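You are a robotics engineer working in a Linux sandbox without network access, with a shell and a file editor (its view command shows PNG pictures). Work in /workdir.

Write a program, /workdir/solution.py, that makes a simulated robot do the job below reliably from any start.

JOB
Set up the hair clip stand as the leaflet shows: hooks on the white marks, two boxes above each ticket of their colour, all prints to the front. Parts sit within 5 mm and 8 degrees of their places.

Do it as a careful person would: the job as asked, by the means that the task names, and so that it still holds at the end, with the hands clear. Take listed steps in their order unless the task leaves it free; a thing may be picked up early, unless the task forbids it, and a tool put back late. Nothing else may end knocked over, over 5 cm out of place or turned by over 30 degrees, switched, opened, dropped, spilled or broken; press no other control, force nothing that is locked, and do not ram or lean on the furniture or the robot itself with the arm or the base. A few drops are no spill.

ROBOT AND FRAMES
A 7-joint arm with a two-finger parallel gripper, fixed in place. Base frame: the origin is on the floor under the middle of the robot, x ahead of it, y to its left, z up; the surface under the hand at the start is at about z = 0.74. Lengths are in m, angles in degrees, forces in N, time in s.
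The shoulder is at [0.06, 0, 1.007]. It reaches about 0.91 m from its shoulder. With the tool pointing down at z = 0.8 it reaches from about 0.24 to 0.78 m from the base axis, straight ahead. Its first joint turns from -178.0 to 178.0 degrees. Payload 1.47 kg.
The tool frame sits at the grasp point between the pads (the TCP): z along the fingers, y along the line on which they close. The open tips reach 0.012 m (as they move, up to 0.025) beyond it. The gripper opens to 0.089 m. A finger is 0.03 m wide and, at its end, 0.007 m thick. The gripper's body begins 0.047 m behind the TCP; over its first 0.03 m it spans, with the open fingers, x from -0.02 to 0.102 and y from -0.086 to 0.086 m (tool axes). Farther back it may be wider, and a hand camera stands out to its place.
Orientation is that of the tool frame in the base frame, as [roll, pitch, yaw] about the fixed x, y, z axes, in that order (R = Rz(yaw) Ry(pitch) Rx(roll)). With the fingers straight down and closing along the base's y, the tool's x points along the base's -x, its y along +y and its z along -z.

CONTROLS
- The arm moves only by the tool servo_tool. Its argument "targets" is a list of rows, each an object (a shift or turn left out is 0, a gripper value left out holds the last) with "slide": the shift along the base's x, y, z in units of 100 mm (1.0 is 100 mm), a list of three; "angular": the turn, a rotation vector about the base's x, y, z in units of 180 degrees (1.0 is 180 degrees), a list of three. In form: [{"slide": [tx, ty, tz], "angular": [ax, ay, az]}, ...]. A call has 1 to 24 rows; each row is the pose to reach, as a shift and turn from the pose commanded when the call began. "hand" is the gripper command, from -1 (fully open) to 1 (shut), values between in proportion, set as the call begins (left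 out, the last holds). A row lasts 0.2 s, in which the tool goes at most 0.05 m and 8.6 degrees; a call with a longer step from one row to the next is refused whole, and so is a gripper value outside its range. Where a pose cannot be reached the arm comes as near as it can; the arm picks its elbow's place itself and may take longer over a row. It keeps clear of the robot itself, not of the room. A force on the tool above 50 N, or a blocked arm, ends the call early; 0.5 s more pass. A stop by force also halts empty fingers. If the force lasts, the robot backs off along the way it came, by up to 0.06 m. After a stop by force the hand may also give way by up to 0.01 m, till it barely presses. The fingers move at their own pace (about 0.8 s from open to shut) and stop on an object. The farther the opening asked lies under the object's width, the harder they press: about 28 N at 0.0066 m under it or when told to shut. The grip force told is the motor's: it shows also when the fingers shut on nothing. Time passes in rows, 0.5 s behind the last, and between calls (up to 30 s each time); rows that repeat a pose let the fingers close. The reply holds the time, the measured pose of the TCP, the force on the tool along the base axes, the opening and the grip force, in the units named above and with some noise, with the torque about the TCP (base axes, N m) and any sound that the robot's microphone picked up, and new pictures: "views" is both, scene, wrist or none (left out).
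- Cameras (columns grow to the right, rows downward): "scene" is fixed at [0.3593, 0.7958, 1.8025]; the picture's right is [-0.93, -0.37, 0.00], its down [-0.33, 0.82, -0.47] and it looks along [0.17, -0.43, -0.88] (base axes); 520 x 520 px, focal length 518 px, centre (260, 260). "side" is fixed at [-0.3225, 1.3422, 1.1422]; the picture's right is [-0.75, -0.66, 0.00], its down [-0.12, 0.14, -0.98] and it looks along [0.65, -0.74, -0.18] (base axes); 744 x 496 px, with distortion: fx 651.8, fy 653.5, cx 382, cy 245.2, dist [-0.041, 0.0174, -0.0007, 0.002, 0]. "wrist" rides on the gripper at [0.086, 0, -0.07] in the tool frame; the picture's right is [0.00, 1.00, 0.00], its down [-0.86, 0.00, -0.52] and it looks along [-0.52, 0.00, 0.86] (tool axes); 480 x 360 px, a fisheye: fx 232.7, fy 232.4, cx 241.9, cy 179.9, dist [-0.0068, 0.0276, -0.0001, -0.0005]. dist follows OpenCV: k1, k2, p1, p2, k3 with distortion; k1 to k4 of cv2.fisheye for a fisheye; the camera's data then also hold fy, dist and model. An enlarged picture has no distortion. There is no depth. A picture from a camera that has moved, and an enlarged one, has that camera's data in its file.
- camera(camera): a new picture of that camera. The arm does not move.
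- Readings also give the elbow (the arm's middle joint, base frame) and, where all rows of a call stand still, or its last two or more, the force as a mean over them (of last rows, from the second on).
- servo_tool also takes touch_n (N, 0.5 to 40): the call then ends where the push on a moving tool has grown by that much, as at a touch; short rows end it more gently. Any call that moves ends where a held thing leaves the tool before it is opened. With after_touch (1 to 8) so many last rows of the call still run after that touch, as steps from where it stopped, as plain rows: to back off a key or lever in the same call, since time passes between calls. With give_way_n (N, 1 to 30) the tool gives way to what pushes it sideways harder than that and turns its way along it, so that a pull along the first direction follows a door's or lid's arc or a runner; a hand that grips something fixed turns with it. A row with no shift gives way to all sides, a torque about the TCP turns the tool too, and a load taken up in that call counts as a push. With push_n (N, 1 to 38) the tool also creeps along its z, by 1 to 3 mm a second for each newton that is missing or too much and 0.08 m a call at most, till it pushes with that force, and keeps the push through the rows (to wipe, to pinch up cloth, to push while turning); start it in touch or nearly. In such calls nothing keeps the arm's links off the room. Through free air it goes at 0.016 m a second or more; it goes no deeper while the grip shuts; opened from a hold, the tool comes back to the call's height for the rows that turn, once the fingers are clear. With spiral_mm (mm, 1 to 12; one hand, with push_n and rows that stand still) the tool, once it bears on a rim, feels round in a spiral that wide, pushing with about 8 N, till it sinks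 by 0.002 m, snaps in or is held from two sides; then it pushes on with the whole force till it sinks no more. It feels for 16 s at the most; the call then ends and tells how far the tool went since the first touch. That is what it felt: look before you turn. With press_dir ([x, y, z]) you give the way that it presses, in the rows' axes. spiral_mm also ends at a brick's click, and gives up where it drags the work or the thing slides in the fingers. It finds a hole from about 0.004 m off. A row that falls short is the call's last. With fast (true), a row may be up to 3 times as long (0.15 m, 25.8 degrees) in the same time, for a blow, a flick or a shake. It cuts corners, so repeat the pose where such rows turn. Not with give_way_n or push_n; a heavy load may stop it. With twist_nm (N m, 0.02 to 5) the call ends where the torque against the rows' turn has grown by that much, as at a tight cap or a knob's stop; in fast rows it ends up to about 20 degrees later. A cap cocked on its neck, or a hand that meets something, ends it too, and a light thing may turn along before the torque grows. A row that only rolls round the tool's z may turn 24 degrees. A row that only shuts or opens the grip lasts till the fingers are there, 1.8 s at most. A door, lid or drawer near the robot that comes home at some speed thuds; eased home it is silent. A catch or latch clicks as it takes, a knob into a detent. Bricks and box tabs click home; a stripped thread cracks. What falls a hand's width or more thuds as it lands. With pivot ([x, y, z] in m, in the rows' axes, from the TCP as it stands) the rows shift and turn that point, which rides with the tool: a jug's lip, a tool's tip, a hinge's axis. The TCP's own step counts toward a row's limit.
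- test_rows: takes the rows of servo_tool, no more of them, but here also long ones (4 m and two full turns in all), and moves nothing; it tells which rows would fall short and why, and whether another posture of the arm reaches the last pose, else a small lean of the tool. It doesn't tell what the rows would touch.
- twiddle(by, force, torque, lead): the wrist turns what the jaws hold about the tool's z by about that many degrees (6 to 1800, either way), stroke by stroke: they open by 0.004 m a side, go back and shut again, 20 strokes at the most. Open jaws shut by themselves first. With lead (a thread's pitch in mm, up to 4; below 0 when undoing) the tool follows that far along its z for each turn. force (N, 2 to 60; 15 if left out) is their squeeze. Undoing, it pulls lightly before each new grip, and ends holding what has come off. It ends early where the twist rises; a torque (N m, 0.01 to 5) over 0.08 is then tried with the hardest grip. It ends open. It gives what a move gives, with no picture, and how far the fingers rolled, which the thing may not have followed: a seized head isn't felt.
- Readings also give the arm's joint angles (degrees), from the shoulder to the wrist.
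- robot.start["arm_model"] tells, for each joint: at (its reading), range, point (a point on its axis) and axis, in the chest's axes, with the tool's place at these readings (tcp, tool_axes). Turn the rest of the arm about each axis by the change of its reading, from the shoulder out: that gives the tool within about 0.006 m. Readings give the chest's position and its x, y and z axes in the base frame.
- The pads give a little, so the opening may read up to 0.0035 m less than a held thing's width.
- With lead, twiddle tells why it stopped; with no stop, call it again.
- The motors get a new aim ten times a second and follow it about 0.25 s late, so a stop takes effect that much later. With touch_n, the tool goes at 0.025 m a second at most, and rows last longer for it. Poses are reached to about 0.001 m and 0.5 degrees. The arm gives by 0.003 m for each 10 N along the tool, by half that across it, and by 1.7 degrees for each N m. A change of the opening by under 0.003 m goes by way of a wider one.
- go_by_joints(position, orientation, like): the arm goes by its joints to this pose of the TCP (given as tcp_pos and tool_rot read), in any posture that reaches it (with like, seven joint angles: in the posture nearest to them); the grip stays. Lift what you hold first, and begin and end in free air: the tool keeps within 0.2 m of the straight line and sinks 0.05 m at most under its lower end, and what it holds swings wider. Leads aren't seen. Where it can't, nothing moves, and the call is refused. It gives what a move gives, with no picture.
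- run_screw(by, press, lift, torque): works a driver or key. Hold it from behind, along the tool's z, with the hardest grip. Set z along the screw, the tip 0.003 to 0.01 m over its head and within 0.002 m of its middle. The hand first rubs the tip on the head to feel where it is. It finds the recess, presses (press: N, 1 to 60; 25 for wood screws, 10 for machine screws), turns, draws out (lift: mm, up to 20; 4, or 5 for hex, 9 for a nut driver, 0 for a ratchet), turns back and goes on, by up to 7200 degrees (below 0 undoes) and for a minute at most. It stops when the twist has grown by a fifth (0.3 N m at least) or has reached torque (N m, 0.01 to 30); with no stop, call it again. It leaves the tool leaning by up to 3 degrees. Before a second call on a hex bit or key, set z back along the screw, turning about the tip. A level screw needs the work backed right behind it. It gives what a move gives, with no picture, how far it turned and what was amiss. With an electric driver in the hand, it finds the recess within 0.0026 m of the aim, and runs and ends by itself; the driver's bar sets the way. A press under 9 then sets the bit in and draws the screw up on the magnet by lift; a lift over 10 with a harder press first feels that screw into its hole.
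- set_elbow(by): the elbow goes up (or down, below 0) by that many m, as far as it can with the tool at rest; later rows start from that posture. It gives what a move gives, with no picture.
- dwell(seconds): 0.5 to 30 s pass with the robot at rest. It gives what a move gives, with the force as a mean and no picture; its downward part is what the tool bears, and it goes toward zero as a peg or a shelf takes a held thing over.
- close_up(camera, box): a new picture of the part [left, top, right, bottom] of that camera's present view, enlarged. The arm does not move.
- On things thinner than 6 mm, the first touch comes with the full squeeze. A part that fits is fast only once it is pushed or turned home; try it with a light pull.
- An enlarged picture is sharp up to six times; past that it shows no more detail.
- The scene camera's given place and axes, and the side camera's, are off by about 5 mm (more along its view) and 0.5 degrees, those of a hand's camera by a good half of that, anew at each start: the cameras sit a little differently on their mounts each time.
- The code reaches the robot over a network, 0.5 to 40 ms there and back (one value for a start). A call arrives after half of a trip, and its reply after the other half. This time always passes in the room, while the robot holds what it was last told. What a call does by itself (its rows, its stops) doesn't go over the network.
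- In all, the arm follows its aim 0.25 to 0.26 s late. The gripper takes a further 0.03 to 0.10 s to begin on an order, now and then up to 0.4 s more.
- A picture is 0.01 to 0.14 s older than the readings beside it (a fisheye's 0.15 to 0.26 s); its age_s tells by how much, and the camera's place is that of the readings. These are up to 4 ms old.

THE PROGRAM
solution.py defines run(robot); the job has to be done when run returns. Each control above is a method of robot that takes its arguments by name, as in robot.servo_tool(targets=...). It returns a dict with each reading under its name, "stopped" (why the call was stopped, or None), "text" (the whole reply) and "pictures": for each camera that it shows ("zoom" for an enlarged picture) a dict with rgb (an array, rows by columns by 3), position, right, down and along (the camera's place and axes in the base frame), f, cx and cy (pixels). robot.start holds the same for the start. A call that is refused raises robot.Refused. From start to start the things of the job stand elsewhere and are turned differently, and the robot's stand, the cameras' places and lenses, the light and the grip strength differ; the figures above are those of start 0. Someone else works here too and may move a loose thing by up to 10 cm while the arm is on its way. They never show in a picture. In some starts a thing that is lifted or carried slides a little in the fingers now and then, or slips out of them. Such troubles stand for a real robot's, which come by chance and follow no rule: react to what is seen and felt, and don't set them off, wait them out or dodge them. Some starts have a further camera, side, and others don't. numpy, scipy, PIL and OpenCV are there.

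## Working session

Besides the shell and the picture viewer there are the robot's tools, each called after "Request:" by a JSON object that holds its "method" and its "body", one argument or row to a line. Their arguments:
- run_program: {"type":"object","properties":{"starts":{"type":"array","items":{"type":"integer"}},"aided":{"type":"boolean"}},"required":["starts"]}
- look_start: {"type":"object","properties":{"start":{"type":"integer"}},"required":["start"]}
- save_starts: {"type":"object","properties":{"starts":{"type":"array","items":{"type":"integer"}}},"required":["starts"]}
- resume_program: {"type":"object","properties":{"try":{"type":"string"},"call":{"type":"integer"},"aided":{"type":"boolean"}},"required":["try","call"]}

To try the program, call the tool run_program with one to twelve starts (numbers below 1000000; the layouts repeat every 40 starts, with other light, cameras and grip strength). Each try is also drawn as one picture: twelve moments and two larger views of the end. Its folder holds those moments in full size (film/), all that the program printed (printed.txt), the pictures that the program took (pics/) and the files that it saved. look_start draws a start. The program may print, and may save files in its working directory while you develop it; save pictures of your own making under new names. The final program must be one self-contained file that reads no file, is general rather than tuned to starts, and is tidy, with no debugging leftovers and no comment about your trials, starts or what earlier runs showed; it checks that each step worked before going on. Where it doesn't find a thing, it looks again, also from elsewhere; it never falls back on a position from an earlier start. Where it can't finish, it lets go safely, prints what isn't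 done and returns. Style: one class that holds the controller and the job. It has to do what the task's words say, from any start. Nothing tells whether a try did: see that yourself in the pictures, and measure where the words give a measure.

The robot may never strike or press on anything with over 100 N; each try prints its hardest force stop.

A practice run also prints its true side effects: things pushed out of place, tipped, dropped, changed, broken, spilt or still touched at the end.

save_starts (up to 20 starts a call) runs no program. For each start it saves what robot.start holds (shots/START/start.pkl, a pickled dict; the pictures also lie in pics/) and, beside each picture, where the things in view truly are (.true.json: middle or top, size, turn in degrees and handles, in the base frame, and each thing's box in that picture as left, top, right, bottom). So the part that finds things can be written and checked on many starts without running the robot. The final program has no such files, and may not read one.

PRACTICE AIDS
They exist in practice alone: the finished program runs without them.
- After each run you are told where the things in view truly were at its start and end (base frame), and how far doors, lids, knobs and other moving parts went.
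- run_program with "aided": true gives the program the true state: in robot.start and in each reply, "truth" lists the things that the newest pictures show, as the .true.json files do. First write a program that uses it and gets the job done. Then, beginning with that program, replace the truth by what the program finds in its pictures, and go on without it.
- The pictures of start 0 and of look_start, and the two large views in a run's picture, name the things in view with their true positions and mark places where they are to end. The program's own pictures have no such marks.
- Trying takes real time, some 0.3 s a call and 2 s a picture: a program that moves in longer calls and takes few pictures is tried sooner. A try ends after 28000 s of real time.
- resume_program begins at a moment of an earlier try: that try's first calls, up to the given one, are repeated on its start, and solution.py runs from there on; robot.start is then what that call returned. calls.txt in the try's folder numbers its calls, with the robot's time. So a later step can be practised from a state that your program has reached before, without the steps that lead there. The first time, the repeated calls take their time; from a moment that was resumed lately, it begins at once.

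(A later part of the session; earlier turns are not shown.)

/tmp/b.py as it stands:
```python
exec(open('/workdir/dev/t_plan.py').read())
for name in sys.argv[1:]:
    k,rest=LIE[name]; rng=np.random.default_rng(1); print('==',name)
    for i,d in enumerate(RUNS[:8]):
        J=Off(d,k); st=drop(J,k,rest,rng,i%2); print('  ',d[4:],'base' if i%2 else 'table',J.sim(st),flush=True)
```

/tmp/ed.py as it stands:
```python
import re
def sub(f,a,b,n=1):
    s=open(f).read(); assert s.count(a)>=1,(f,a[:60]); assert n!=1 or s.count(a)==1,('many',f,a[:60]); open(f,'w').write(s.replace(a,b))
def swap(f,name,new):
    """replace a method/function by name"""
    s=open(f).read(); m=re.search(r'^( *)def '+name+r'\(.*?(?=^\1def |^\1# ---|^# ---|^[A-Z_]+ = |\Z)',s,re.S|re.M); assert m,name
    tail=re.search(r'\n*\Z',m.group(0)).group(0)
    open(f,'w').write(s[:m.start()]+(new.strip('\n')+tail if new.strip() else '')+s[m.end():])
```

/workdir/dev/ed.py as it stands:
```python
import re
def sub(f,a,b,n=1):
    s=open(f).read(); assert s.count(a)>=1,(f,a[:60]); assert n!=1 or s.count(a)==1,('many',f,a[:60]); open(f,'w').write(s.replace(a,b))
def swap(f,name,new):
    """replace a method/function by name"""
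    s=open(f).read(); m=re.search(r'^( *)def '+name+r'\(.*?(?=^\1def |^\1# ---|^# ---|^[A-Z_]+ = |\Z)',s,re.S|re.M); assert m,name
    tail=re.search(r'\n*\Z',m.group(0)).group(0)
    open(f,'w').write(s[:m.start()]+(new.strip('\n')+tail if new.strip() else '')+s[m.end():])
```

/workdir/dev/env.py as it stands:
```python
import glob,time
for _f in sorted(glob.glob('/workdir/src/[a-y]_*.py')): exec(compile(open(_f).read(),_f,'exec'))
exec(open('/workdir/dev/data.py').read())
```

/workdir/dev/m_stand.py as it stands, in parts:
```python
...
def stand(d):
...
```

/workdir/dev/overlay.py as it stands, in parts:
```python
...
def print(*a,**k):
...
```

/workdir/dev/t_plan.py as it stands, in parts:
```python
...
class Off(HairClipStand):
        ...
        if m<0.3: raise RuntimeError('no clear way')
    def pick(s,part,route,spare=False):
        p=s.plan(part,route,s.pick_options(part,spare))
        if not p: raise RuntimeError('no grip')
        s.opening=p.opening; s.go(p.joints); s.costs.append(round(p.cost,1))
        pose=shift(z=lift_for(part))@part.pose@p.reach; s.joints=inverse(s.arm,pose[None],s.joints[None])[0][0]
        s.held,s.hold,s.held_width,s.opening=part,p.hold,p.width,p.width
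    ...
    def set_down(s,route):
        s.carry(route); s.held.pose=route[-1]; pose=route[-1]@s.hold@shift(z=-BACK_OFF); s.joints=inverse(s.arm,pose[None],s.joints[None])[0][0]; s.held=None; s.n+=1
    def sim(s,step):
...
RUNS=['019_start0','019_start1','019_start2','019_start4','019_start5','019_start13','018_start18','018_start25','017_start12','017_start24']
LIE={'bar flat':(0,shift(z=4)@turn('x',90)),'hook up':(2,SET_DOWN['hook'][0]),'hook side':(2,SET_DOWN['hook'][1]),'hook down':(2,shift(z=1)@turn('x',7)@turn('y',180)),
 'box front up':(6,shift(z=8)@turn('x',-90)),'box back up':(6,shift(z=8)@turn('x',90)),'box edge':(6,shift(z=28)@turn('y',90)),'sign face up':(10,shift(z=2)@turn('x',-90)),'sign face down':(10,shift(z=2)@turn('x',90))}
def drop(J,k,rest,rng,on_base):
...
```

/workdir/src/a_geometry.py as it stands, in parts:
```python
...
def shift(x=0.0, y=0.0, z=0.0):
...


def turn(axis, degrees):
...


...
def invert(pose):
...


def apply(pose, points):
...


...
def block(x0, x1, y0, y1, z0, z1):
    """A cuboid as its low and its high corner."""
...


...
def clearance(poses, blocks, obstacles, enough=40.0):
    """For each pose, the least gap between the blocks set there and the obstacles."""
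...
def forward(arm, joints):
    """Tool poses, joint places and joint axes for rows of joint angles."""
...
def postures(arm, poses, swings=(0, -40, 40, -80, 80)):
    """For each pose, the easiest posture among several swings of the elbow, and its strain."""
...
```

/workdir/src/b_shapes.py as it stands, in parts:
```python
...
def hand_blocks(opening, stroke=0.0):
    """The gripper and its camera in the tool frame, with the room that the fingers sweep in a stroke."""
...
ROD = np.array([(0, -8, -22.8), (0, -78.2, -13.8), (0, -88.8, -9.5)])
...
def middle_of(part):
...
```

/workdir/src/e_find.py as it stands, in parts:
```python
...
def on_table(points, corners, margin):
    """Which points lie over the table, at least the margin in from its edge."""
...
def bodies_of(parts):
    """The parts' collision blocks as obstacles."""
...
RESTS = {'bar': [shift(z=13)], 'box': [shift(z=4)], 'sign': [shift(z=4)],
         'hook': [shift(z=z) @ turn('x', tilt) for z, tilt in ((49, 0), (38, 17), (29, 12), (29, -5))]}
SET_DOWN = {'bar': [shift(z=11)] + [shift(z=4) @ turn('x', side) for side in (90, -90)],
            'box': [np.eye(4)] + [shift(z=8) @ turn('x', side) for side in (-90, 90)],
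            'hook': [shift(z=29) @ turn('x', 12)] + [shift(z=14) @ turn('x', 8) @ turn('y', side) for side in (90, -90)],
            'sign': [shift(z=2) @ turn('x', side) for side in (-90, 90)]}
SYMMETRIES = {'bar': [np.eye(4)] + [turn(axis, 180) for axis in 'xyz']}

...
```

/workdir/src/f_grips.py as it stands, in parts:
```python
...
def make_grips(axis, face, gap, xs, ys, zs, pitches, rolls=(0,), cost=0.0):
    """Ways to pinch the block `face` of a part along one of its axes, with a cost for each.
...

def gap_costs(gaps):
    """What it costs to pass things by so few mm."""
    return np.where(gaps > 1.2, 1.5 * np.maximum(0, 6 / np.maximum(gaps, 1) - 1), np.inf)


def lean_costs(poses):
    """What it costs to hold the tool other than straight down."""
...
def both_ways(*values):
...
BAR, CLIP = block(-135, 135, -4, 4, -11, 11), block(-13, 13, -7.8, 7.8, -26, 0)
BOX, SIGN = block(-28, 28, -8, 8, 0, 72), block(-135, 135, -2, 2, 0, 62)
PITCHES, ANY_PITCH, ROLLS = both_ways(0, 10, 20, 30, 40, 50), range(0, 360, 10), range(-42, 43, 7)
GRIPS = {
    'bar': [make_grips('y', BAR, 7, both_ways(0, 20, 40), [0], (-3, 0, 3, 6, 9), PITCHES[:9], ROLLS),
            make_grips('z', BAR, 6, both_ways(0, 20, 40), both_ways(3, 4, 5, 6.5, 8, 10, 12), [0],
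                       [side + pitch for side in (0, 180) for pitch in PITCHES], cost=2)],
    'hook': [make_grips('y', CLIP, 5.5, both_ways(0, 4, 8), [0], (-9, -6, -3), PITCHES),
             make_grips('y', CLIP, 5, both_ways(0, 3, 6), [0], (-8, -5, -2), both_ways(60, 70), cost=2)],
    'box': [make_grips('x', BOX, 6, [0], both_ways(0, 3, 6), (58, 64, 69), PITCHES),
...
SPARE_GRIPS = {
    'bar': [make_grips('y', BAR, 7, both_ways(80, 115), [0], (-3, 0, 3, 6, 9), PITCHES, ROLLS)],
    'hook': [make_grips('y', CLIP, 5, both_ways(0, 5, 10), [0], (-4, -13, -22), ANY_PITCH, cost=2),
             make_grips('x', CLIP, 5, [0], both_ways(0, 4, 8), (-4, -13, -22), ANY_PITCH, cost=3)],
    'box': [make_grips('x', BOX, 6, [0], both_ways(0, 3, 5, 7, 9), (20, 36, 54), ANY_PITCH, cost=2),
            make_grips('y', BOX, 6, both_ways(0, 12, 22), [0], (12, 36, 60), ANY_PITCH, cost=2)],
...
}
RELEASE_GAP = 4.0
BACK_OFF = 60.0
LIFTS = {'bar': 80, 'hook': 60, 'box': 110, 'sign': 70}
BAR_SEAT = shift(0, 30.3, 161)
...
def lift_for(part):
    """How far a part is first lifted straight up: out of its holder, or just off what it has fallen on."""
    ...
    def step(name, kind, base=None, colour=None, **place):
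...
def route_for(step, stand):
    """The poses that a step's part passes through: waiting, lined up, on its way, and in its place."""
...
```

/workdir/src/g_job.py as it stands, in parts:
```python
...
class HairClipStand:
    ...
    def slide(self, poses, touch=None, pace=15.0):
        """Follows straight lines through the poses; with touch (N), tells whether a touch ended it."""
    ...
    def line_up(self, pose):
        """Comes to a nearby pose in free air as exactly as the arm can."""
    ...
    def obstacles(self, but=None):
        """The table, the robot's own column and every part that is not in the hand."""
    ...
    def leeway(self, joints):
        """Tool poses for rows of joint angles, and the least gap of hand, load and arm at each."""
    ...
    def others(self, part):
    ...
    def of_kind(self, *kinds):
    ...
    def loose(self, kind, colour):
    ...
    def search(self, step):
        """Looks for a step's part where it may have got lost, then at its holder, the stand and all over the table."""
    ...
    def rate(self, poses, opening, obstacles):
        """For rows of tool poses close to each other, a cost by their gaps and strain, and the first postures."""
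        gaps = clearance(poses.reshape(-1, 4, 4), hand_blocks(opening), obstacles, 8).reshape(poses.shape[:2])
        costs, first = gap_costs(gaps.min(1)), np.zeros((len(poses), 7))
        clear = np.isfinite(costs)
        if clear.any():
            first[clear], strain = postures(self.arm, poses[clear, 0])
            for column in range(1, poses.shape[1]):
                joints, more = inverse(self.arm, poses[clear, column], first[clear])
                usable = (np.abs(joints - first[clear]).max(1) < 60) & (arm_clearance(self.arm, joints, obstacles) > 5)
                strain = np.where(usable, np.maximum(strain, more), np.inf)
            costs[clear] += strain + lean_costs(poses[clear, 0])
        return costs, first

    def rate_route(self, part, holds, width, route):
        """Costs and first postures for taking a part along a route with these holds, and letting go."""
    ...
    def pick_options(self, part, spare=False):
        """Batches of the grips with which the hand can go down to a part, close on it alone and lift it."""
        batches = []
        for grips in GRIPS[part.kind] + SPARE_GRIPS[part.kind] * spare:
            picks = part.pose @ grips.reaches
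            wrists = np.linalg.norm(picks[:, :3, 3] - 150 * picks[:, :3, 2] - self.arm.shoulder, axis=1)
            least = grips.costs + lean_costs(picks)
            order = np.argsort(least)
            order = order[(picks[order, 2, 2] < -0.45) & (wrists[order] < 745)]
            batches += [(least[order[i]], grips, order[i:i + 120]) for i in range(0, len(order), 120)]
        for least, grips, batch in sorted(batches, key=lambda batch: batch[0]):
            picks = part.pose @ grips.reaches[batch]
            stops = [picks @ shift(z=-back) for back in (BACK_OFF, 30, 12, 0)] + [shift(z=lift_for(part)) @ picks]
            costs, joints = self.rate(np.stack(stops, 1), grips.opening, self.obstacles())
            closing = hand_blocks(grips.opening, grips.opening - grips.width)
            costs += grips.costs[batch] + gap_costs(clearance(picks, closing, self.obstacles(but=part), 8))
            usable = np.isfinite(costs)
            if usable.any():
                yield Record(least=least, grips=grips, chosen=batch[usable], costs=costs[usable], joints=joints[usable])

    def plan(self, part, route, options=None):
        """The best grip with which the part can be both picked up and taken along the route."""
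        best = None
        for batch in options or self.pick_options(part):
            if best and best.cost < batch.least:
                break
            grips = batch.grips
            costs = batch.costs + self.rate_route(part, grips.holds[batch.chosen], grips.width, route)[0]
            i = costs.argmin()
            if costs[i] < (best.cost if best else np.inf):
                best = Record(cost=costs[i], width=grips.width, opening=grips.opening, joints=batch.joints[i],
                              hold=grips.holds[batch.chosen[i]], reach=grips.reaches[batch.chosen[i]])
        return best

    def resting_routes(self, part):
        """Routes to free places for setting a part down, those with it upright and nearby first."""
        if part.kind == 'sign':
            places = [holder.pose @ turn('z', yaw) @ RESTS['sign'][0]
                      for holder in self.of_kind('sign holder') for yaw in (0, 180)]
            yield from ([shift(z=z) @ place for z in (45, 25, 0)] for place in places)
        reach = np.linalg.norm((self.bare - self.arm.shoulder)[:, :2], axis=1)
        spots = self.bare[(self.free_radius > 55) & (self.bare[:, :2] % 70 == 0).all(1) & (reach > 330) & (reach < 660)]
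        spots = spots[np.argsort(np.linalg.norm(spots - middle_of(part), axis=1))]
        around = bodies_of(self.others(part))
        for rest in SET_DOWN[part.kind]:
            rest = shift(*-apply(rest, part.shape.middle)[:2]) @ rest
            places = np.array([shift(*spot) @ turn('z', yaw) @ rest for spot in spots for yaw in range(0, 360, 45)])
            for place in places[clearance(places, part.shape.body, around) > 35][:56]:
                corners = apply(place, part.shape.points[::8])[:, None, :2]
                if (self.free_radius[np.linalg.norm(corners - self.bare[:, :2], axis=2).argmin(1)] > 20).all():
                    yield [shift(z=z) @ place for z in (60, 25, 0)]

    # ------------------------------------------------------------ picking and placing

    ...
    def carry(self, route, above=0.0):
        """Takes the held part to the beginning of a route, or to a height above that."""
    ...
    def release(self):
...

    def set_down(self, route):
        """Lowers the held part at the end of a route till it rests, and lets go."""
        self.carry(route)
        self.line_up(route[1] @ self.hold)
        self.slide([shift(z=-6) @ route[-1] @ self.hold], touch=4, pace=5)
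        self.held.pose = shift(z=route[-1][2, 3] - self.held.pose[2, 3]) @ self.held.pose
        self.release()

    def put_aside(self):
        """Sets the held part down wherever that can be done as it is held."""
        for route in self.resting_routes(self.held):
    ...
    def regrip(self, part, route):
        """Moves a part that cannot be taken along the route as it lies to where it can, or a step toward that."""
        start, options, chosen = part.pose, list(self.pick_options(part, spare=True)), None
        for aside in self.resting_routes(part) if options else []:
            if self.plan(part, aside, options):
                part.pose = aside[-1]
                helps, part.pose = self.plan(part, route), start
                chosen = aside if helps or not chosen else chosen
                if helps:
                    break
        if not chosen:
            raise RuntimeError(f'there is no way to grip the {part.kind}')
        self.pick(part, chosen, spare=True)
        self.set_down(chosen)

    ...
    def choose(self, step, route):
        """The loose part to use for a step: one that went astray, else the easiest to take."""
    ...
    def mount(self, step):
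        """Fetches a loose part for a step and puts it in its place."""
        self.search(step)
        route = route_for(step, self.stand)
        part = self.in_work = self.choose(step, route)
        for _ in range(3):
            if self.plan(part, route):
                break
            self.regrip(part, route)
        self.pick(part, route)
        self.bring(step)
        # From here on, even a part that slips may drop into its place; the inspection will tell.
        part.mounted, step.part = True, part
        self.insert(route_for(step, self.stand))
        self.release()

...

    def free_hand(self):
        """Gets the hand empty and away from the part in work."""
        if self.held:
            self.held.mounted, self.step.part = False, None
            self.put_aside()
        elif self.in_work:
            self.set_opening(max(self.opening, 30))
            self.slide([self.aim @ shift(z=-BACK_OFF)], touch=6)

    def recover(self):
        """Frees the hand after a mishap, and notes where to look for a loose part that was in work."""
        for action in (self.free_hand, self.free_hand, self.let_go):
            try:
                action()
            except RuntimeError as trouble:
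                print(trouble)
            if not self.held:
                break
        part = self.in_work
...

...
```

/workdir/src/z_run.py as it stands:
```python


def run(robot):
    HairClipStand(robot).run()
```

```bash
cd /workdir; cat > /tmp/a.py <<'E'
exec(open('/workdir/dev/ed.py').read())
F='src/f_grips.py'
sub(F,"def gap_costs(gaps):",'''def all_round(grips, frame):
    """Grips made for a rod along y, spun round it in steps and set at its frame."""
    spins = np.array([frame @ turn('y', angle) for angle in range(0, 360, 15)])[:, None]
    return Record(width=grips.width, opening=grips.opening, costs=np.tile(grips.costs, len(spins)),
                  holds=np.concatenate(spins @ grips.holds), reaches=np.concatenate(spins @ grips.reaches))


def gap_costs(gaps):''')
sub(F,"""             make_grips('x', CLIP, 5, [0], both_ways(0, 4, 8), (-4, -13, -22), ANY_PITCH, cost=3)],""",
"""             make_grips('x', CLIP, 5, [0], both_ways(0, 4, 8), (-4, -13, -22), ANY_PITCH, cost=3),
             all_round(make_grips('x', block(-1.75, 1.75, -35, 35, -1.75, 1.75), 5, [0], (-20, 0, 14), (-1, 2),
                                  both_ways(0, 20, 40)), shift(*ROD[:2].mean(0)) @ turn('x', -7.3))],""")
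sub(F,"""                       [side + pitch for side in (0, 180) for pitch in PITCHES], cost=2)],""","""                       [side + pitch for side in (0, 180) for pitch in PITCHES[:7]], both_ways(0, 12), cost=2)],""")
sub(F,"make_grips('z', BAR, 6,","make_grips('z', BAR, 4.5,")
E
python3 /tmp/a.py; cat > /tmp/a.py <<'E'
exec(open('/workdir/dev/t_plan.py').read())
class D(Off):
    def go(s,q):
        a=s.joints
        try: super().go(q)
        except RuntimeError:
            print('    from',np.round(a),'to',np.round(q),np.round(forward(s.arm,q[None])[0][0][:3,2:].T,2),'gaps',s.leeway(np.array([a,q]))[1]); raise
    def set_down(s,route):
        print('    set down',np.round(route[-1][:3,2],2),np.round(route[-1][:3,3]),'tool z',np.round((route[-1]@s.hold)[:3,2],2),'w',s.held_width); super().set_down(route)
for name,cases in (('hook side',(0,4,6)),('hook down',(0,2,4,6)),('box edge',(0,6)),('bar flat',(1,)),('hook up',(1,5,7))):
    k,rest=LIE[name]; rng=np.random.default_rng(1); print('==',name)
    for i,d in enumerate(RUNS[:8]):
        J=D(d,k); st=drop(J,k,rest,rng,i%2)
        if i not in cases: continue
        p=[p for p in J.parts if p.astray][0]
        print('  ',d[4:],np.round(apply(invert(J.stand.pose),middle_of(p))),np.round(middle_of(p)),'near',round(clearance([p.pose],p.shape.body,bodies_of(J.others(p)),100)[0]),[(b.grips.width,len(b.chosen)) for b in J.pick_options(p,True)])
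        print('  ',J.sim(st),flush=True)
E
time python3 /tmp/a.py 2>&1 | sed 's/np.float64//g'
```

```text
== hook side
   start0 [-175.   74.    8.] [759. 212. 748.] near 10 []
   FAIL there is no way to grip the hook [] m9.00 0s
   start5 [206. 223.   8.] [379.  -3. 748.] near 7 [((15.6), 6), ((15.6), 9), ((15.6), 2)]
    from [  42.   -7.   -3.   86.   -0.  101. -141.] to [ -18.  -20.    0.  167.   61.   30. -126.] [[  0.4    0.32  -0.86]
 [377.09 -53.22 832.49]] gaps [40.   -4.66]
   FAIL no clear way [] m-1.67 12s
   start18 [190. -49.   8.] [ 605. -161.  748.] near 21 [((15.6), 10), ((15.6), 2)]
    set down [ 1. -0.  0.] [ 364. -240.  754.] tool z [ 0.    0.14 -0.99] w 15.6
    set down [ 1. -0.  0.] [ 364. -240.  754.] tool z [-0.34  0.13 -0.93] w 15.6
    set down [ 1. -0.  0.] [ 364. -240.  754.] tool z [-0.34  0.13 -0.93] w 15.6
   FAIL no grip [6.3, 6.1, 6.1] m1.14 13s
== hook down
   start0 [ 53. 200.   9.] [549.  58. 750.] near 84 [((3.5), 24), ((26.0), 39), ((26.0), 17), ((3.5), 11), ((26.0), 45), ((3.5), 9), ((3.5), 8), ((26.0), 5)]
   FAIL there is no way to grip the hook [] m9.00 6s
   start2 [-26. 176.  10.] [ 356. -238.  750.] near 61 [((3.5), 24), ((26.0), 42), ((26.0), 16), ((3.5), 12), ((26.0), 50), ((3.5), 13), ((3.5), 8), ((26.0), 8)]
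   FAIL there is no way to grip the hook [] m9.00 4s
   start5 [182. -66.   9.] [312. 279. 750.] near 2 [((3.5), 8), ((26.0), 37), ((26.0), 27), ((3.5), 6), ((26.0), 44), ((3.5), 1), ((26.0), 11)]
   FAIL there is no way to grip the hook [] m9.00 5s
   start18 [-42. 162.  10.] [ 395. -394.  750.] near 21 [((3.5), 8), ((26.0), 12), ((26.0), 2), ((3.5), 2), ((26.0), 10), ((3.5), 1), ((3.5), 3)]
   FAIL there is no way to grip the hook [] m9.00 1s
== box edge
   start0 [ -39. -249.   28.] [582. 515. 768.] near 7 [((16.0), 52), ((16.0), 39)]
   FAIL there is no way to grip the box [] m9.00 4s
   start18 [ 79. 159.  28.] [ 397. -274.  768.] near 66 [((16.0), 73), ((16.0), 67), ((16.0), 76), ((16.0), 17)]
    from [-55.   9.  -1.  67.   0. 104. 125.] to [-50.  44.   0.  78.  13.  96.  17.] [[  -0.22    0.6    -0.77]
 [ 417.8  -331.01  829.28]] gaps [40.   -3.23]
   FAIL no clear way [] m-1.15 2s
== bar flat
   start1 [-65. -22.  14.] [554. 213. 753.] near 0 [((22.0), 2), ((22.0), 2), ((22.0), 2), ((22.0), 4), ((22.0), 2), ((22.0), 2), ((22.0), 2), ((22.0), 2), ((22.0), 4), ((22.0), 4), ((22.0), 4), ((22.0), 2)]
    from [ 21.  24.   0. 113.  -0.  43. -78.] to [  22.  -15.    0.  141. -159.   37. -107.] [[   0.99    0.16    0.  ]
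 [ 576.35  171.27 1095.41]] gaps [-0.98 40.  ]
   FAIL no clear way [16.8] m-0.35 10s
== hook up
   start1 [-47.  13.  17.] [592. 201. 756.] near -6 [((26.0), 1)]
    from [  74.   12.    0.   62.   -0.  105. -106.] to [18. 66.  0. 34.  4. 98. 12.] [[ -0.3   -0.03  -0.95]
 [662.49 208.82 843.52]] gaps [40.   19.02]
   FAIL no clear way [] m0.08 3s
   start13 [-69.   3.  17.] [634. 172. 756.] near -6 []
   FAIL there is no way to grip the hook [] m9.00 1s
   start25 [-98.  52.  17.] [504. 214. 757.] near -17 []
   FAIL there is no way to grip the hook [] m9.00 1s
real	1m18.308s
user	1m17.150s
sys	0m2.779s
```

```bash
cd /workdir; cat > /tmp/a.py <<'E'
exec(open('/workdir/dev/t_plan.py').read())
J=Off('018_start18',2); st=J.steps[2]; p=J.loose('hook',None)[0]
p.pose=shift(364,-240,740)@SET_DOWN['hook'][1]
print(apply(p.pose,ROD)[:,2]-740, [ (apply(p.pose,list(itertools.product(*b.T)))[:,2].min()-740).round(1) for b in p.shape.body])
R=list(J.resting_routes(p)); print(len(R),[np.round(r[-1][:3,2],1).tolist() for r in R][::12])
for b in J.pick_options(p,True):
    h=b.grips.holds[b.chosen]; c=np.min([J.rate_route(p,h,b.grips.width,r)[0] for r in R[:8]],0)
    print(b.grips.width,sorted({(int(round(np.degrees(np.arccos(-x[2,2])))),bool(np.isfinite(y))) for x,y in zip(h,c)}))
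E
python3 /tmp/a.py
```

```text
[12.89  3.12  1.64] [np.float64(0.0), np.float64(0.0), np.float64(1.7), np.float64(8.1), np.float64(3.7), np.float64(-0.5)]
54 [[0.0, -0.2, 1.0], [0.0, -0.2, 1.0], [-0.0, -1.0, 0.0], [-1.0, -0.0, 0.0], [-1.0, -0.0, 0.0]]
15.6 [(70, False)]
15.6 [(70, False), (80, False), (90, False)]
15.6 [(100, False)]
```

```bash
cd /workdir; cat >> /tmp/a.py <<'E'
O=J.obstacles(); On=J.obstacles(but=p); own=bodies_of([p])
for gi,g in enumerate(GRIPS['hook']+SPARE_GRIPS['hook']):
    P=p.pose@g.reaches; ok=P[:,2,2]<-0.45; P=P[ok]; ang=np.round(np.degrees(np.arccos(-g.holds[ok,2,2])),-1)
    a=clearance(P,hand_blocks(g.opening),own); b=clearance(P,hand_blocks(g.opening,g.opening-g.width),On)
    s=postures(J.arm,P)[1]
    print(gi,len(P),'own ok',(a>1.2).sum(),'table ok',(b>1.2).sum(),'both',((a>1.2)&(b>1.2)).sum(),'ik',((a>1.2)&(b>1.2)&np.isfinite(s)).sum(),np.unique(ang[(a>1.2)&(b>1.2)]))
print(np.round(p.pose,2),[ (q.kind,np.round(middle_of(q))) for q in J.parts if np.linalg.norm(middle_of(q)-middle_of(p))<250])
E
python3 /tmp/a.py | tail -12
```

```text
[12.89  3.12  1.64] [np.float64(0.0), np.float64(0.0), np.float64(1.7), np.float64(8.1), np.float64(3.7), np.float64(-0.5)]
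54 [[0.0, -0.2, 1.0], [0.0, -0.2, 1.0], [-0.0, -1.0, 0.0], [-1.0, -0.0, 0.0], [-1.0, -0.0, 0.0]]
15.6 [(70, False)]
15.6 [(70, False), (80, False), (90, False)]
15.6 [(100, False)]
0 90 own ok 60 table ok 0 both 0 ik 0 []
1 60 own ok 22 table ok 18 both 8 ik 8 [60. 70.]
2 390 own ok 60 table ok 135 both 25 ik 25 [ 60.  70.  80.  90. 100. 110.]Traceback (most recent call last):
  File "/tmp/a.py", line 12, in <module>
    a=clearance(P,hand_blocks(g.opening),own); b=clearance(P,hand_blocks(g.opening,g.opening-g.width),On)
  File "/workdir/src/a_geometry.py", line 89, in clearance
    near = distance_to(middles[..., :3, 3], obstacles) - np.linalg.norm(halves, axis=1)[:, None] < enough
           ~~~~~~~~~~~^^^^^^^^^^^^^^^^^^^^^^^^^^^^^^^^
  File "/workdir/src/a_geometry.py", line 81, in distance_to
    local = (points @ np.concatenate(poses[:, :3, :3], axis=1)).reshape(points.shape[:-1] + (-1, 3))
ValueError: cannot reshape array of size 0 into shape (0,13,newaxis,3)
```

```bash
cd /workdir; sed -i 's/^    a=clearance(P,hand/    if not len(P): continue\n    a=clearance(P,hand/' /tmp/a.py; cat >> /tmp/a.py <<'E'
g=GRIPS['hook'][0]; P=p.pose@g.reaches; P=P[P[:,2,2]<-0.7]; H=hand_blocks(g.opening)
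for x in P[:4]: print(np.round(x[:3,2],2),np.round(x[:3,3]),[round(clearance([x],[b],On)[0]) for b in H])
E
python3 /tmp/a.py | tail -14
```

```text
15.6 [(70, False), (80, False), (90, False)]
15.6 [(100, False)]
0 90 own ok 60 table ok 0 both 0 ik 0 []
1 60 own ok 22 table ok 18 both 8 ik 8 [60. 70.]
2 390 own ok 60 table ok 135 both 25 ik 25 [ 60.  70.  80.  90. 100. 110.]
4 480 own ok 58 table ok 12 both 0 ik 0 []
[[   0.      0.      1.    364.  ]
 [   0.14    0.99   -0.   -240.  ]
 [  -0.99    0.14    0.    754.  ]
 [   0.      0.      0.      1.  ]] [('stand', array([ 557., -352.,  850.])), ('bar', array([ 526., -352.,  901.])), ('carton', array([ 345., -466.,  755.])), ('box', array([ 299., -419.,  794.])), ('box', array([ 391., -514.,  796.])), ('box', array([ 360., -483.,  794.])), ('box', array([ 269., -387.,  794.])), ('box', array([ 329., -451.,  794.])), ('hook', array([ 350., -280.,  748.]))]
[-0.64  0.11 -0.76] [ 368. -242.  769.] [40, -21, -4, 40, 40, -2, 6, 23, 32, 3, 11, 30, 40]
[-0.64  0.11 -0.76] [ 368. -242.  769.] [40, -21, 40, -6, 5, 3, 11, 30, 40, -2, 6, 23, 32]
[-0.64  0.11 -0.76] [ 371. -242.  769.] [40, -24, -5, 40, 40, -2, 6, 23, 32, 3, 11, 30, 40]
[-0.64  0.11 -0.76] [ 371. -242.  769.] [40, -24, 40, -9, 5, 3, 11, 30, 40, -2, 6, 23, 32]
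```

```bash
cd /workdir; cat > /tmp/a.py <<'E'
exec(open('/workdir/dev/ed.py').read())
B,F,G,E='src/b_shapes.py','src/f_grips.py','src/g_job.py','src/e_find.py'
s=open(F).read(); a=s.index("    'hook': [make_grips('y', CLIP, 5, both_ways(0, 5, 10)"); b=s.index("    'box': [make_grips('x', BOX, 6, [0], both_ways(0, 3, 5, 7, 9)")
s=s[:a]+'''    'hook': [make_grips('y', CLIP, 4, both_ways(0, 5, 9, 13), [0], (0, -4, -9, -16, -22, -26), ANY_PITCH, cost=2),
             make_grips('x', CLIP, 4, [0], both_ways(0, 4, 8), (0, -4, -9, -16, -22, -26), ANY_PITCH, cost=3),
             all_round(make_grips('x', SHANK, 7, [0], (-20, 0, 14), (-1, 2), both_ways(0, 20, 40)), ROD[:2])],
'''+s[b:]
s=s.replace("BOX, SIGN = block(-28, 28, -8, 8, 0, 72), block(-135, 135, -2, 2, 0, 62)\n","BOX, SIGN = block(-28, 28, -8, 8, 0, 72), block(-135, 135, -2, 2, 0, 62)\nSHANK = block(-1.75, 1.75, -35, 35, -1.75, 1.75)\n")
s=s.replace("make_grips('y', CLIP, 5, both_ways(0, 3, 6), [0], (-8, -5, -2), both_ways(60, 70), cost=2)","make_grips('y', CLIP, 4, both_ways(3, 7, 11), [0], (-8, -4, 0), both_ways(50, 60, 70), cost=2)")
s=s.replace("RELEASE_GAP = 4.0\n","RELEASE_GAP = 4.0\nSET_DOWN_GAP = 6.0\n")
open(F,'w').write(s)
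swap(F,'all_round','''
def all_round(grips, ends):
    """Grips made for a rod along y, spun round it in steps and set on the rod between these ends."""
    _, run, rise = ends[0] - ends[1]
    frame = shift(*ends.mean(0)) @ turn('x', np.degrees(np.arctan2(rise, run)))
    spins = np.array([frame @ turn('y', angle) for angle in range(0, 360, 15)])[:, None]
    return Record(width=grips.width, opening=grips.opening, costs=np.tile(grips.costs, len(spins)),
                  holds=np.concatenate(spins @ grips.holds), reaches=np.concatenate(spins @ grips.reaches))
''')
s=open(E).read(); a=s.index("SET_DOWN = {"); b=s.index("SYMMETRIES")
s=s[:a]+'''SET_DOWN = {'bar': [np.eye(4)], 'box': [np.eye(4)], 'sign': [],
            'hook': [turn('x', 12), turn('x', 8) @ turn('y', 90), turn('x', 8) @ turn('y', -90), turn('x', -90)]}
'''+s[b:]
open(E,'w').write(s)
swap(G,'resting_routes','''
    def resting_routes(self, part):
        """Routes to roomy places nearby for setting a part down: upright if it can be, at last as it is."""
        heights = np.array([60, 25, SET_DOWN_GAP])
        if part.kind == 'sign':
            for holder, yaw in itertools.product(self.of_kind('sign holder'), (0, 180)):
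                yield [shift(z=z) @ holder.pose @ turn('z', yaw) @ RESTS['sign'][0] for z in heights]
        reach = np.linalg.norm((self.bare - self.arm.shoulder)[:, :2], axis=1)
        costs = np.linalg.norm(self.bare - middle_of(part), axis=1) / 6 - np.minimum(self.free_radius, 150)
        usable = (self.free_radius > 55) & (self.bare[:, :2] % 70 == 0).all(1) & (reach > 330) & (reach < 660)
        spots, around = self.bare[usable][np.argsort(costs[usable])], bodies_of(self.others(part))
        for rest in SET_DOWN[part.kind] + [part.pose]:
            lowest = apply(rest, part.shape.points)[:, 2].min()
            rest = shift(*-apply(rest, part.shape.middle)[:2], -lowest) @ rest
            places = np.array([shift(*spot) @ turn('z', yaw) @ rest for spot in spots for yaw in range(0, 360, 45)])
            for place in places[clearance(places, part.shape.body, around) > 35][:48]:
                if on_table(apply(place, part.shape.points), self.table, 40).all():
                    yield [shift(z=z) @ place for z in heights]
''')
swap(G,'set_down','''
    def set_down(self, route):
        """Lowers the held part at the end of a route, till it rests or the fingers all but touch, and lets go."""
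        self.carry(route)
        self.line_up(route[1] @ self.hold)
        pose = route[-1] @ self.hold
        room, = clearance([pose], hand_blocks(self.held_width + 2 * RELEASE_GAP), self.obstacles())
        self.slide([shift(z=-min(room - 1, 2 * SET_DOWN_GAP)) @ pose], touch=4, pace=5)
        self.release()
''')
sub(G,"                part.pose = aside[-1]\n","                part.pose = shift(z=-SET_DOWN_GAP) @ aside[-1]\n")
sub(G,'''            first[clear], strain = postures(self.arm, poses[clear, 0])
            for column in range(1, poses.shape[1]):
''','''            first[clear], strain = postures(self.arm, poses[clear, 0])
            for column in range(poses.shape[1]):
''')
s=open(G).read(); a=s.index("        batches = []\n"); b=s.index("    def plan(self")
s=s[:a]+'''        batches, others = [], self.obstacles(but=part)
        for grips in GRIPS[part.kind] + SPARE_GRIPS[part.kind] * spare:
            picks = part.pose @ grips.reaches
            wrists = np.linalg.norm(picks[:, :3, 3] - 150 * picks[:, :3, 2] - self.arm.shoulder, axis=1)
            least = grips.costs + lean_costs(picks)
            order = np.argsort(least)
            order = order[(picks[order, 2, 2] < -0.45) & (wrists[order] < 745)]
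            batches += [(least[order[i]], grips, order[i:i + 150]) for i in range(0, len(order), 150)]
        for least, grips, batch in sorted(batches, key=lambda batch: batch[0]):
            closing = hand_blocks(grips.opening, grips.opening - grips.width)
            costs = grips.costs[batch] + gap_costs(clearance(part.pose @ grips.reaches[batch], closing, others, 8))
            batch, costs = batch[np.isfinite(costs)], costs[np.isfinite(costs)]
            if not len(batch):
                continue
            picks = part.pose @ grips.reaches[batch]
            stops = [picks @ shift(z=-back) for back in (BACK_OFF, 30, 12, 0)] + [shift(z=lift_for(part)) @ picks]
            more, joints = self.rate(np.stack(stops, 1), grips.opening, self.obstacles())
            usable = np.isfinite(more)
            if usable.any():
                yield Record(least=least, grips=grips, chosen=batch[usable], costs=(costs + more)[usable],
                             joints=joints[usable])

'''+s[b:]
open(G,'w').write(s)
sub(G,'''        self.search(step)
        route = route_for(step, self.stand)
        part = self.in_work = self.choose(step, route)
        for _ in range(3):
            if self.plan(part, route):
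                break
            self.regrip(part, route)
        self.pick(part, route)
''','''        route = route_for(step, self.stand)
        for _ in range(4):
            self.search(step)
            part = self.in_work = self.choose(step, route)
            if self.plan(part, route):
                break
            self.regrip(part, route)
            self.forget_part()
        else:
            raise RuntimeError(f'the {step.kind} could not be set right')
        self.pick(part, route)
''')
sub(G,'''        part = self.in_work
        if part and not part.mounted and not self.held:
            ends = middle_of(part), apply(part.came_from, part.shape.middle)
            self.step.trail = list(np.linspace(*ends, 2 + int(np.linalg.norm(np.subtract(*ends)) / 250)))
            self.parts.remove(part)
''','''        if self.in_work and not self.in_work.mounted and not self.held:
            self.forget_part()
''')
sub(G,'''    def free_hand(self):''','''    def forget_part(self):
        """Notes where the part in work was last, or was being carried, so that it is looked for there."""
        part, self.in_work = self.in_work, None
        ends = middle_of(part), apply(part.came_from, part.shape.middle)
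        self.step.trail = list(np.linspace(*ends, 2 + int(np.linalg.norm(np.subtract(*ends)) / 250)))
        self.parts.remove(part)

    def free_hand(self):''')
sub(G,'''"""Frees the hand after a mishap, and notes where to look for a loose part that was in work."""''','''"""Frees the hand after a mishap; a loose part that was in work has to be found anew."""''')
T='dev/t_plan.py'
sub(T,"s.held.pose=route[-1];","s.held.pose=shift(z=-6)@route[-1];")
sub(T,"def pick(s,part,route,spare=False):","def pick(s,part,route,spare=False):\n        s.n=0")
s=open(T).read()
s=s.replace("SET_DOWN['hook'][0]","shift(z=29)@turn('x',12)").replace("SET_DOWN['hook'][1]","shift(z=14)@turn('x',8)@turn('y',90)")
open(T,'w').write(s)
E
python3 /tmp/a.py; ./build.sh; (timeout 550 python3 /tmp/b.py 'hook up' 'hook side' 'hook down' > /tmp/o1 2>&1 &  timeout 550 python3 /tmp/b.py 'box front up' 'box edge' 'bar flat' > /tmp/o2 2>&1; wait); cat /tmp/o1 /tmp/o2
```

```text
load 1.3
== hook up
   start0 table ok [2.0] m1.14 1s
   start1 base FAIL no clear way [] m0.09 2s
   start2 table ok [2.2] m1.05 1s
   start4 base ok [8.0, 2.0] m1.08 2s
   start5 table ok [3.6] m1.14 2s
   start13 base FAIL there is no way to grip the hook [] m9.00 1s
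   start18 table ok [8.0] m1.14 1s
   start25 base FAIL there is no way to grip the hook [] m9.00 0s
== hook side
   start0 table FAIL there is no way to grip the hook [] m9.00 0s
   start1 base FAIL there is no way to grip the hook [] m9.00 0s
   start2 table ok [7.9, 2.0] m1.07 2s
   start4 base FAIL there is no way to grip the hook [] m9.00 0s
   start5 table FAIL no grip [8.6, 6.2, 6.2] m1.05 76s
   start13 base FAIL no grip [8.0, 6.2, 6.2] m1.00 75s
   start18 table ok [5.8, 25.0, 2.2] m0.67 7s
   start25 base FAIL there is no way to grip the hook [] m9.00 0s
== hook down
   start0 table ok [14.8, 17.7, 3.0] m0.65 22s
   start1 base FAIL no clear way [15.0] m-0.45 5s
   start2 table FAIL no grip [9.1, 6.5, 7.8] m1.14 41s
   start4 base FAIL no grip [13.3, 8.8, 6.5] m1.06 62s
   start5 table ok [15.8, 7.3, 2.0] m1.02 15s
   start13 base ok [14.2, 21.2, 3.4] m0.78 9s
   start18 table FAIL no grip [3.8, 15.9, 7.9] m1.03 14s
   start25 base ok [16.1, 18.7, 2.0] m0.84 4s
== box front up
   start0 table ok [14.6] m1.08 1s
   start1 base FAIL there is no way to grip the box [] m9.00 0s
   start2 table ok [4.1, 10.8, 2.8] m1.04 7s
   start4 base FAIL there is no way to grip the box [] m9.00 0s
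   start5 table ok [7.4] m0.88 1s
   start13 base FAIL there is no way to grip the box [] m9.00 0s
   start18 table ok [11.2, 2.8] m1.03 4s
   start25 base FAIL there is no way to grip the box [] m9.00 0s
== box edge
   start0 table ok [3.1, 5.7, 2.8] m1.01 9s
   start1 base ok [4.8, 5.9, 5.2] m0.74 7s
   start2 table ok [9.1, 2.8] m1.02 3s
   start4 base FAIL there is no way to grip the box [] m9.00 0s
   start5 table ok [6.6, 2.8] m1.03 3s
   start13 base ok [6.8, 2.8] m0.65 3s
   start18 table ok [7.0, 2.7] m1.01 4s
   start25 base FAIL there is no way to grip the box [] m9.00 0s
== bar flat
   start0 table ok [10.3] m1.02 5s
   start1 base FAIL no clear way [16.8] m-0.35 5s
   start2 table ok [23.0] m1.06 7s
   start4 base ok [12.6] m0.67 3s
   start5 table ok [9.7] m1.14 2s
   start13 base FAIL there is no way to grip the bar [] m9.00 1s
   start18 table ok [14.9] m1.14 6s
   start25 base FAIL there is no way to grip the bar [] m9.00 1s
```

```bash
cd /workdir; ls src; wc -l src/*; cat /tmp/b.py; tail -3 /tmp/o2
```

```text
a_geometry.py
b_shapes.py
c_vision.py
d_fit.py
e_fallen.py
e_find.py
f_grips.py
g_job.py
z_run.py
  195 src/a_geometry.py
  113 src/b_shapes.py
   43 src/c_vision.py
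  121 src/d_fit.py
  106 src/e_fallen.py
  217 src/e_find.py
  156 src/f_grips.py
  794 src/g_job.py
    4 src/z_run.py
 1749 total
exec(open('/workdir/dev/t_plan.py').read())
for name in sys.argv[1:]:
    k,rest=LIE[name]; rng=np.random.default_rng(1); print('==',name)
    for i,d in enumerate(RUNS[:8]):
        J=Off(d,k); st=drop(J,k,rest,rng,i%2); print('  ',d[4:],'base' if i%2 else 'table',J.sim(st),flush=True)
   start13 base FAIL there is no way to grip the bar [] m9.00 1s
   start18 table ok [14.9] m1.14 6s
   start25 base FAIL there is no way to grip the bar [] m9.00 1s
```

```bash
cd /workdir && ls && wc -l src/*.py && cat build.sh && ls runs | tail -5
```

```text
__pycache__
build.sh
dev
layouts.py
pics
runs
shots
solution.py
src
src_015
src_019
start0
v
  195 src/a_geometry.py
  113 src/b_shapes.py
   43 src/c_vision.py
  121 src/d_fit.py
  106 src/e_fallen.py
  217 src/e_find.py
  156 src/f_grips.py
  794 src/g_job.py
    4 src/z_run.py
 1749 total
#!/bin/bash
cd /workdir
if [ "$1" = final ]; then cat src/[a-y]_*.py src/z_run.py > solution.py
else cat src/[a-y]_*.py dev/overlay.py $1 > solution.py
 sed -i "s/^def say(\*a): .*/OUT=open('trace.txt','w')\ndef say(*a): print(f'[{Dev.now:.0f}]',*a,file=OUT,flush=True)/" solution.py
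fi
python3 -c "import time;t=time.time();exec(open('solution.py').read());print('load',round(time.time()-t,1))"; rm -rf ov trace.txt
019_start1
019_start13
019_start2
019_start4
019_start5
```

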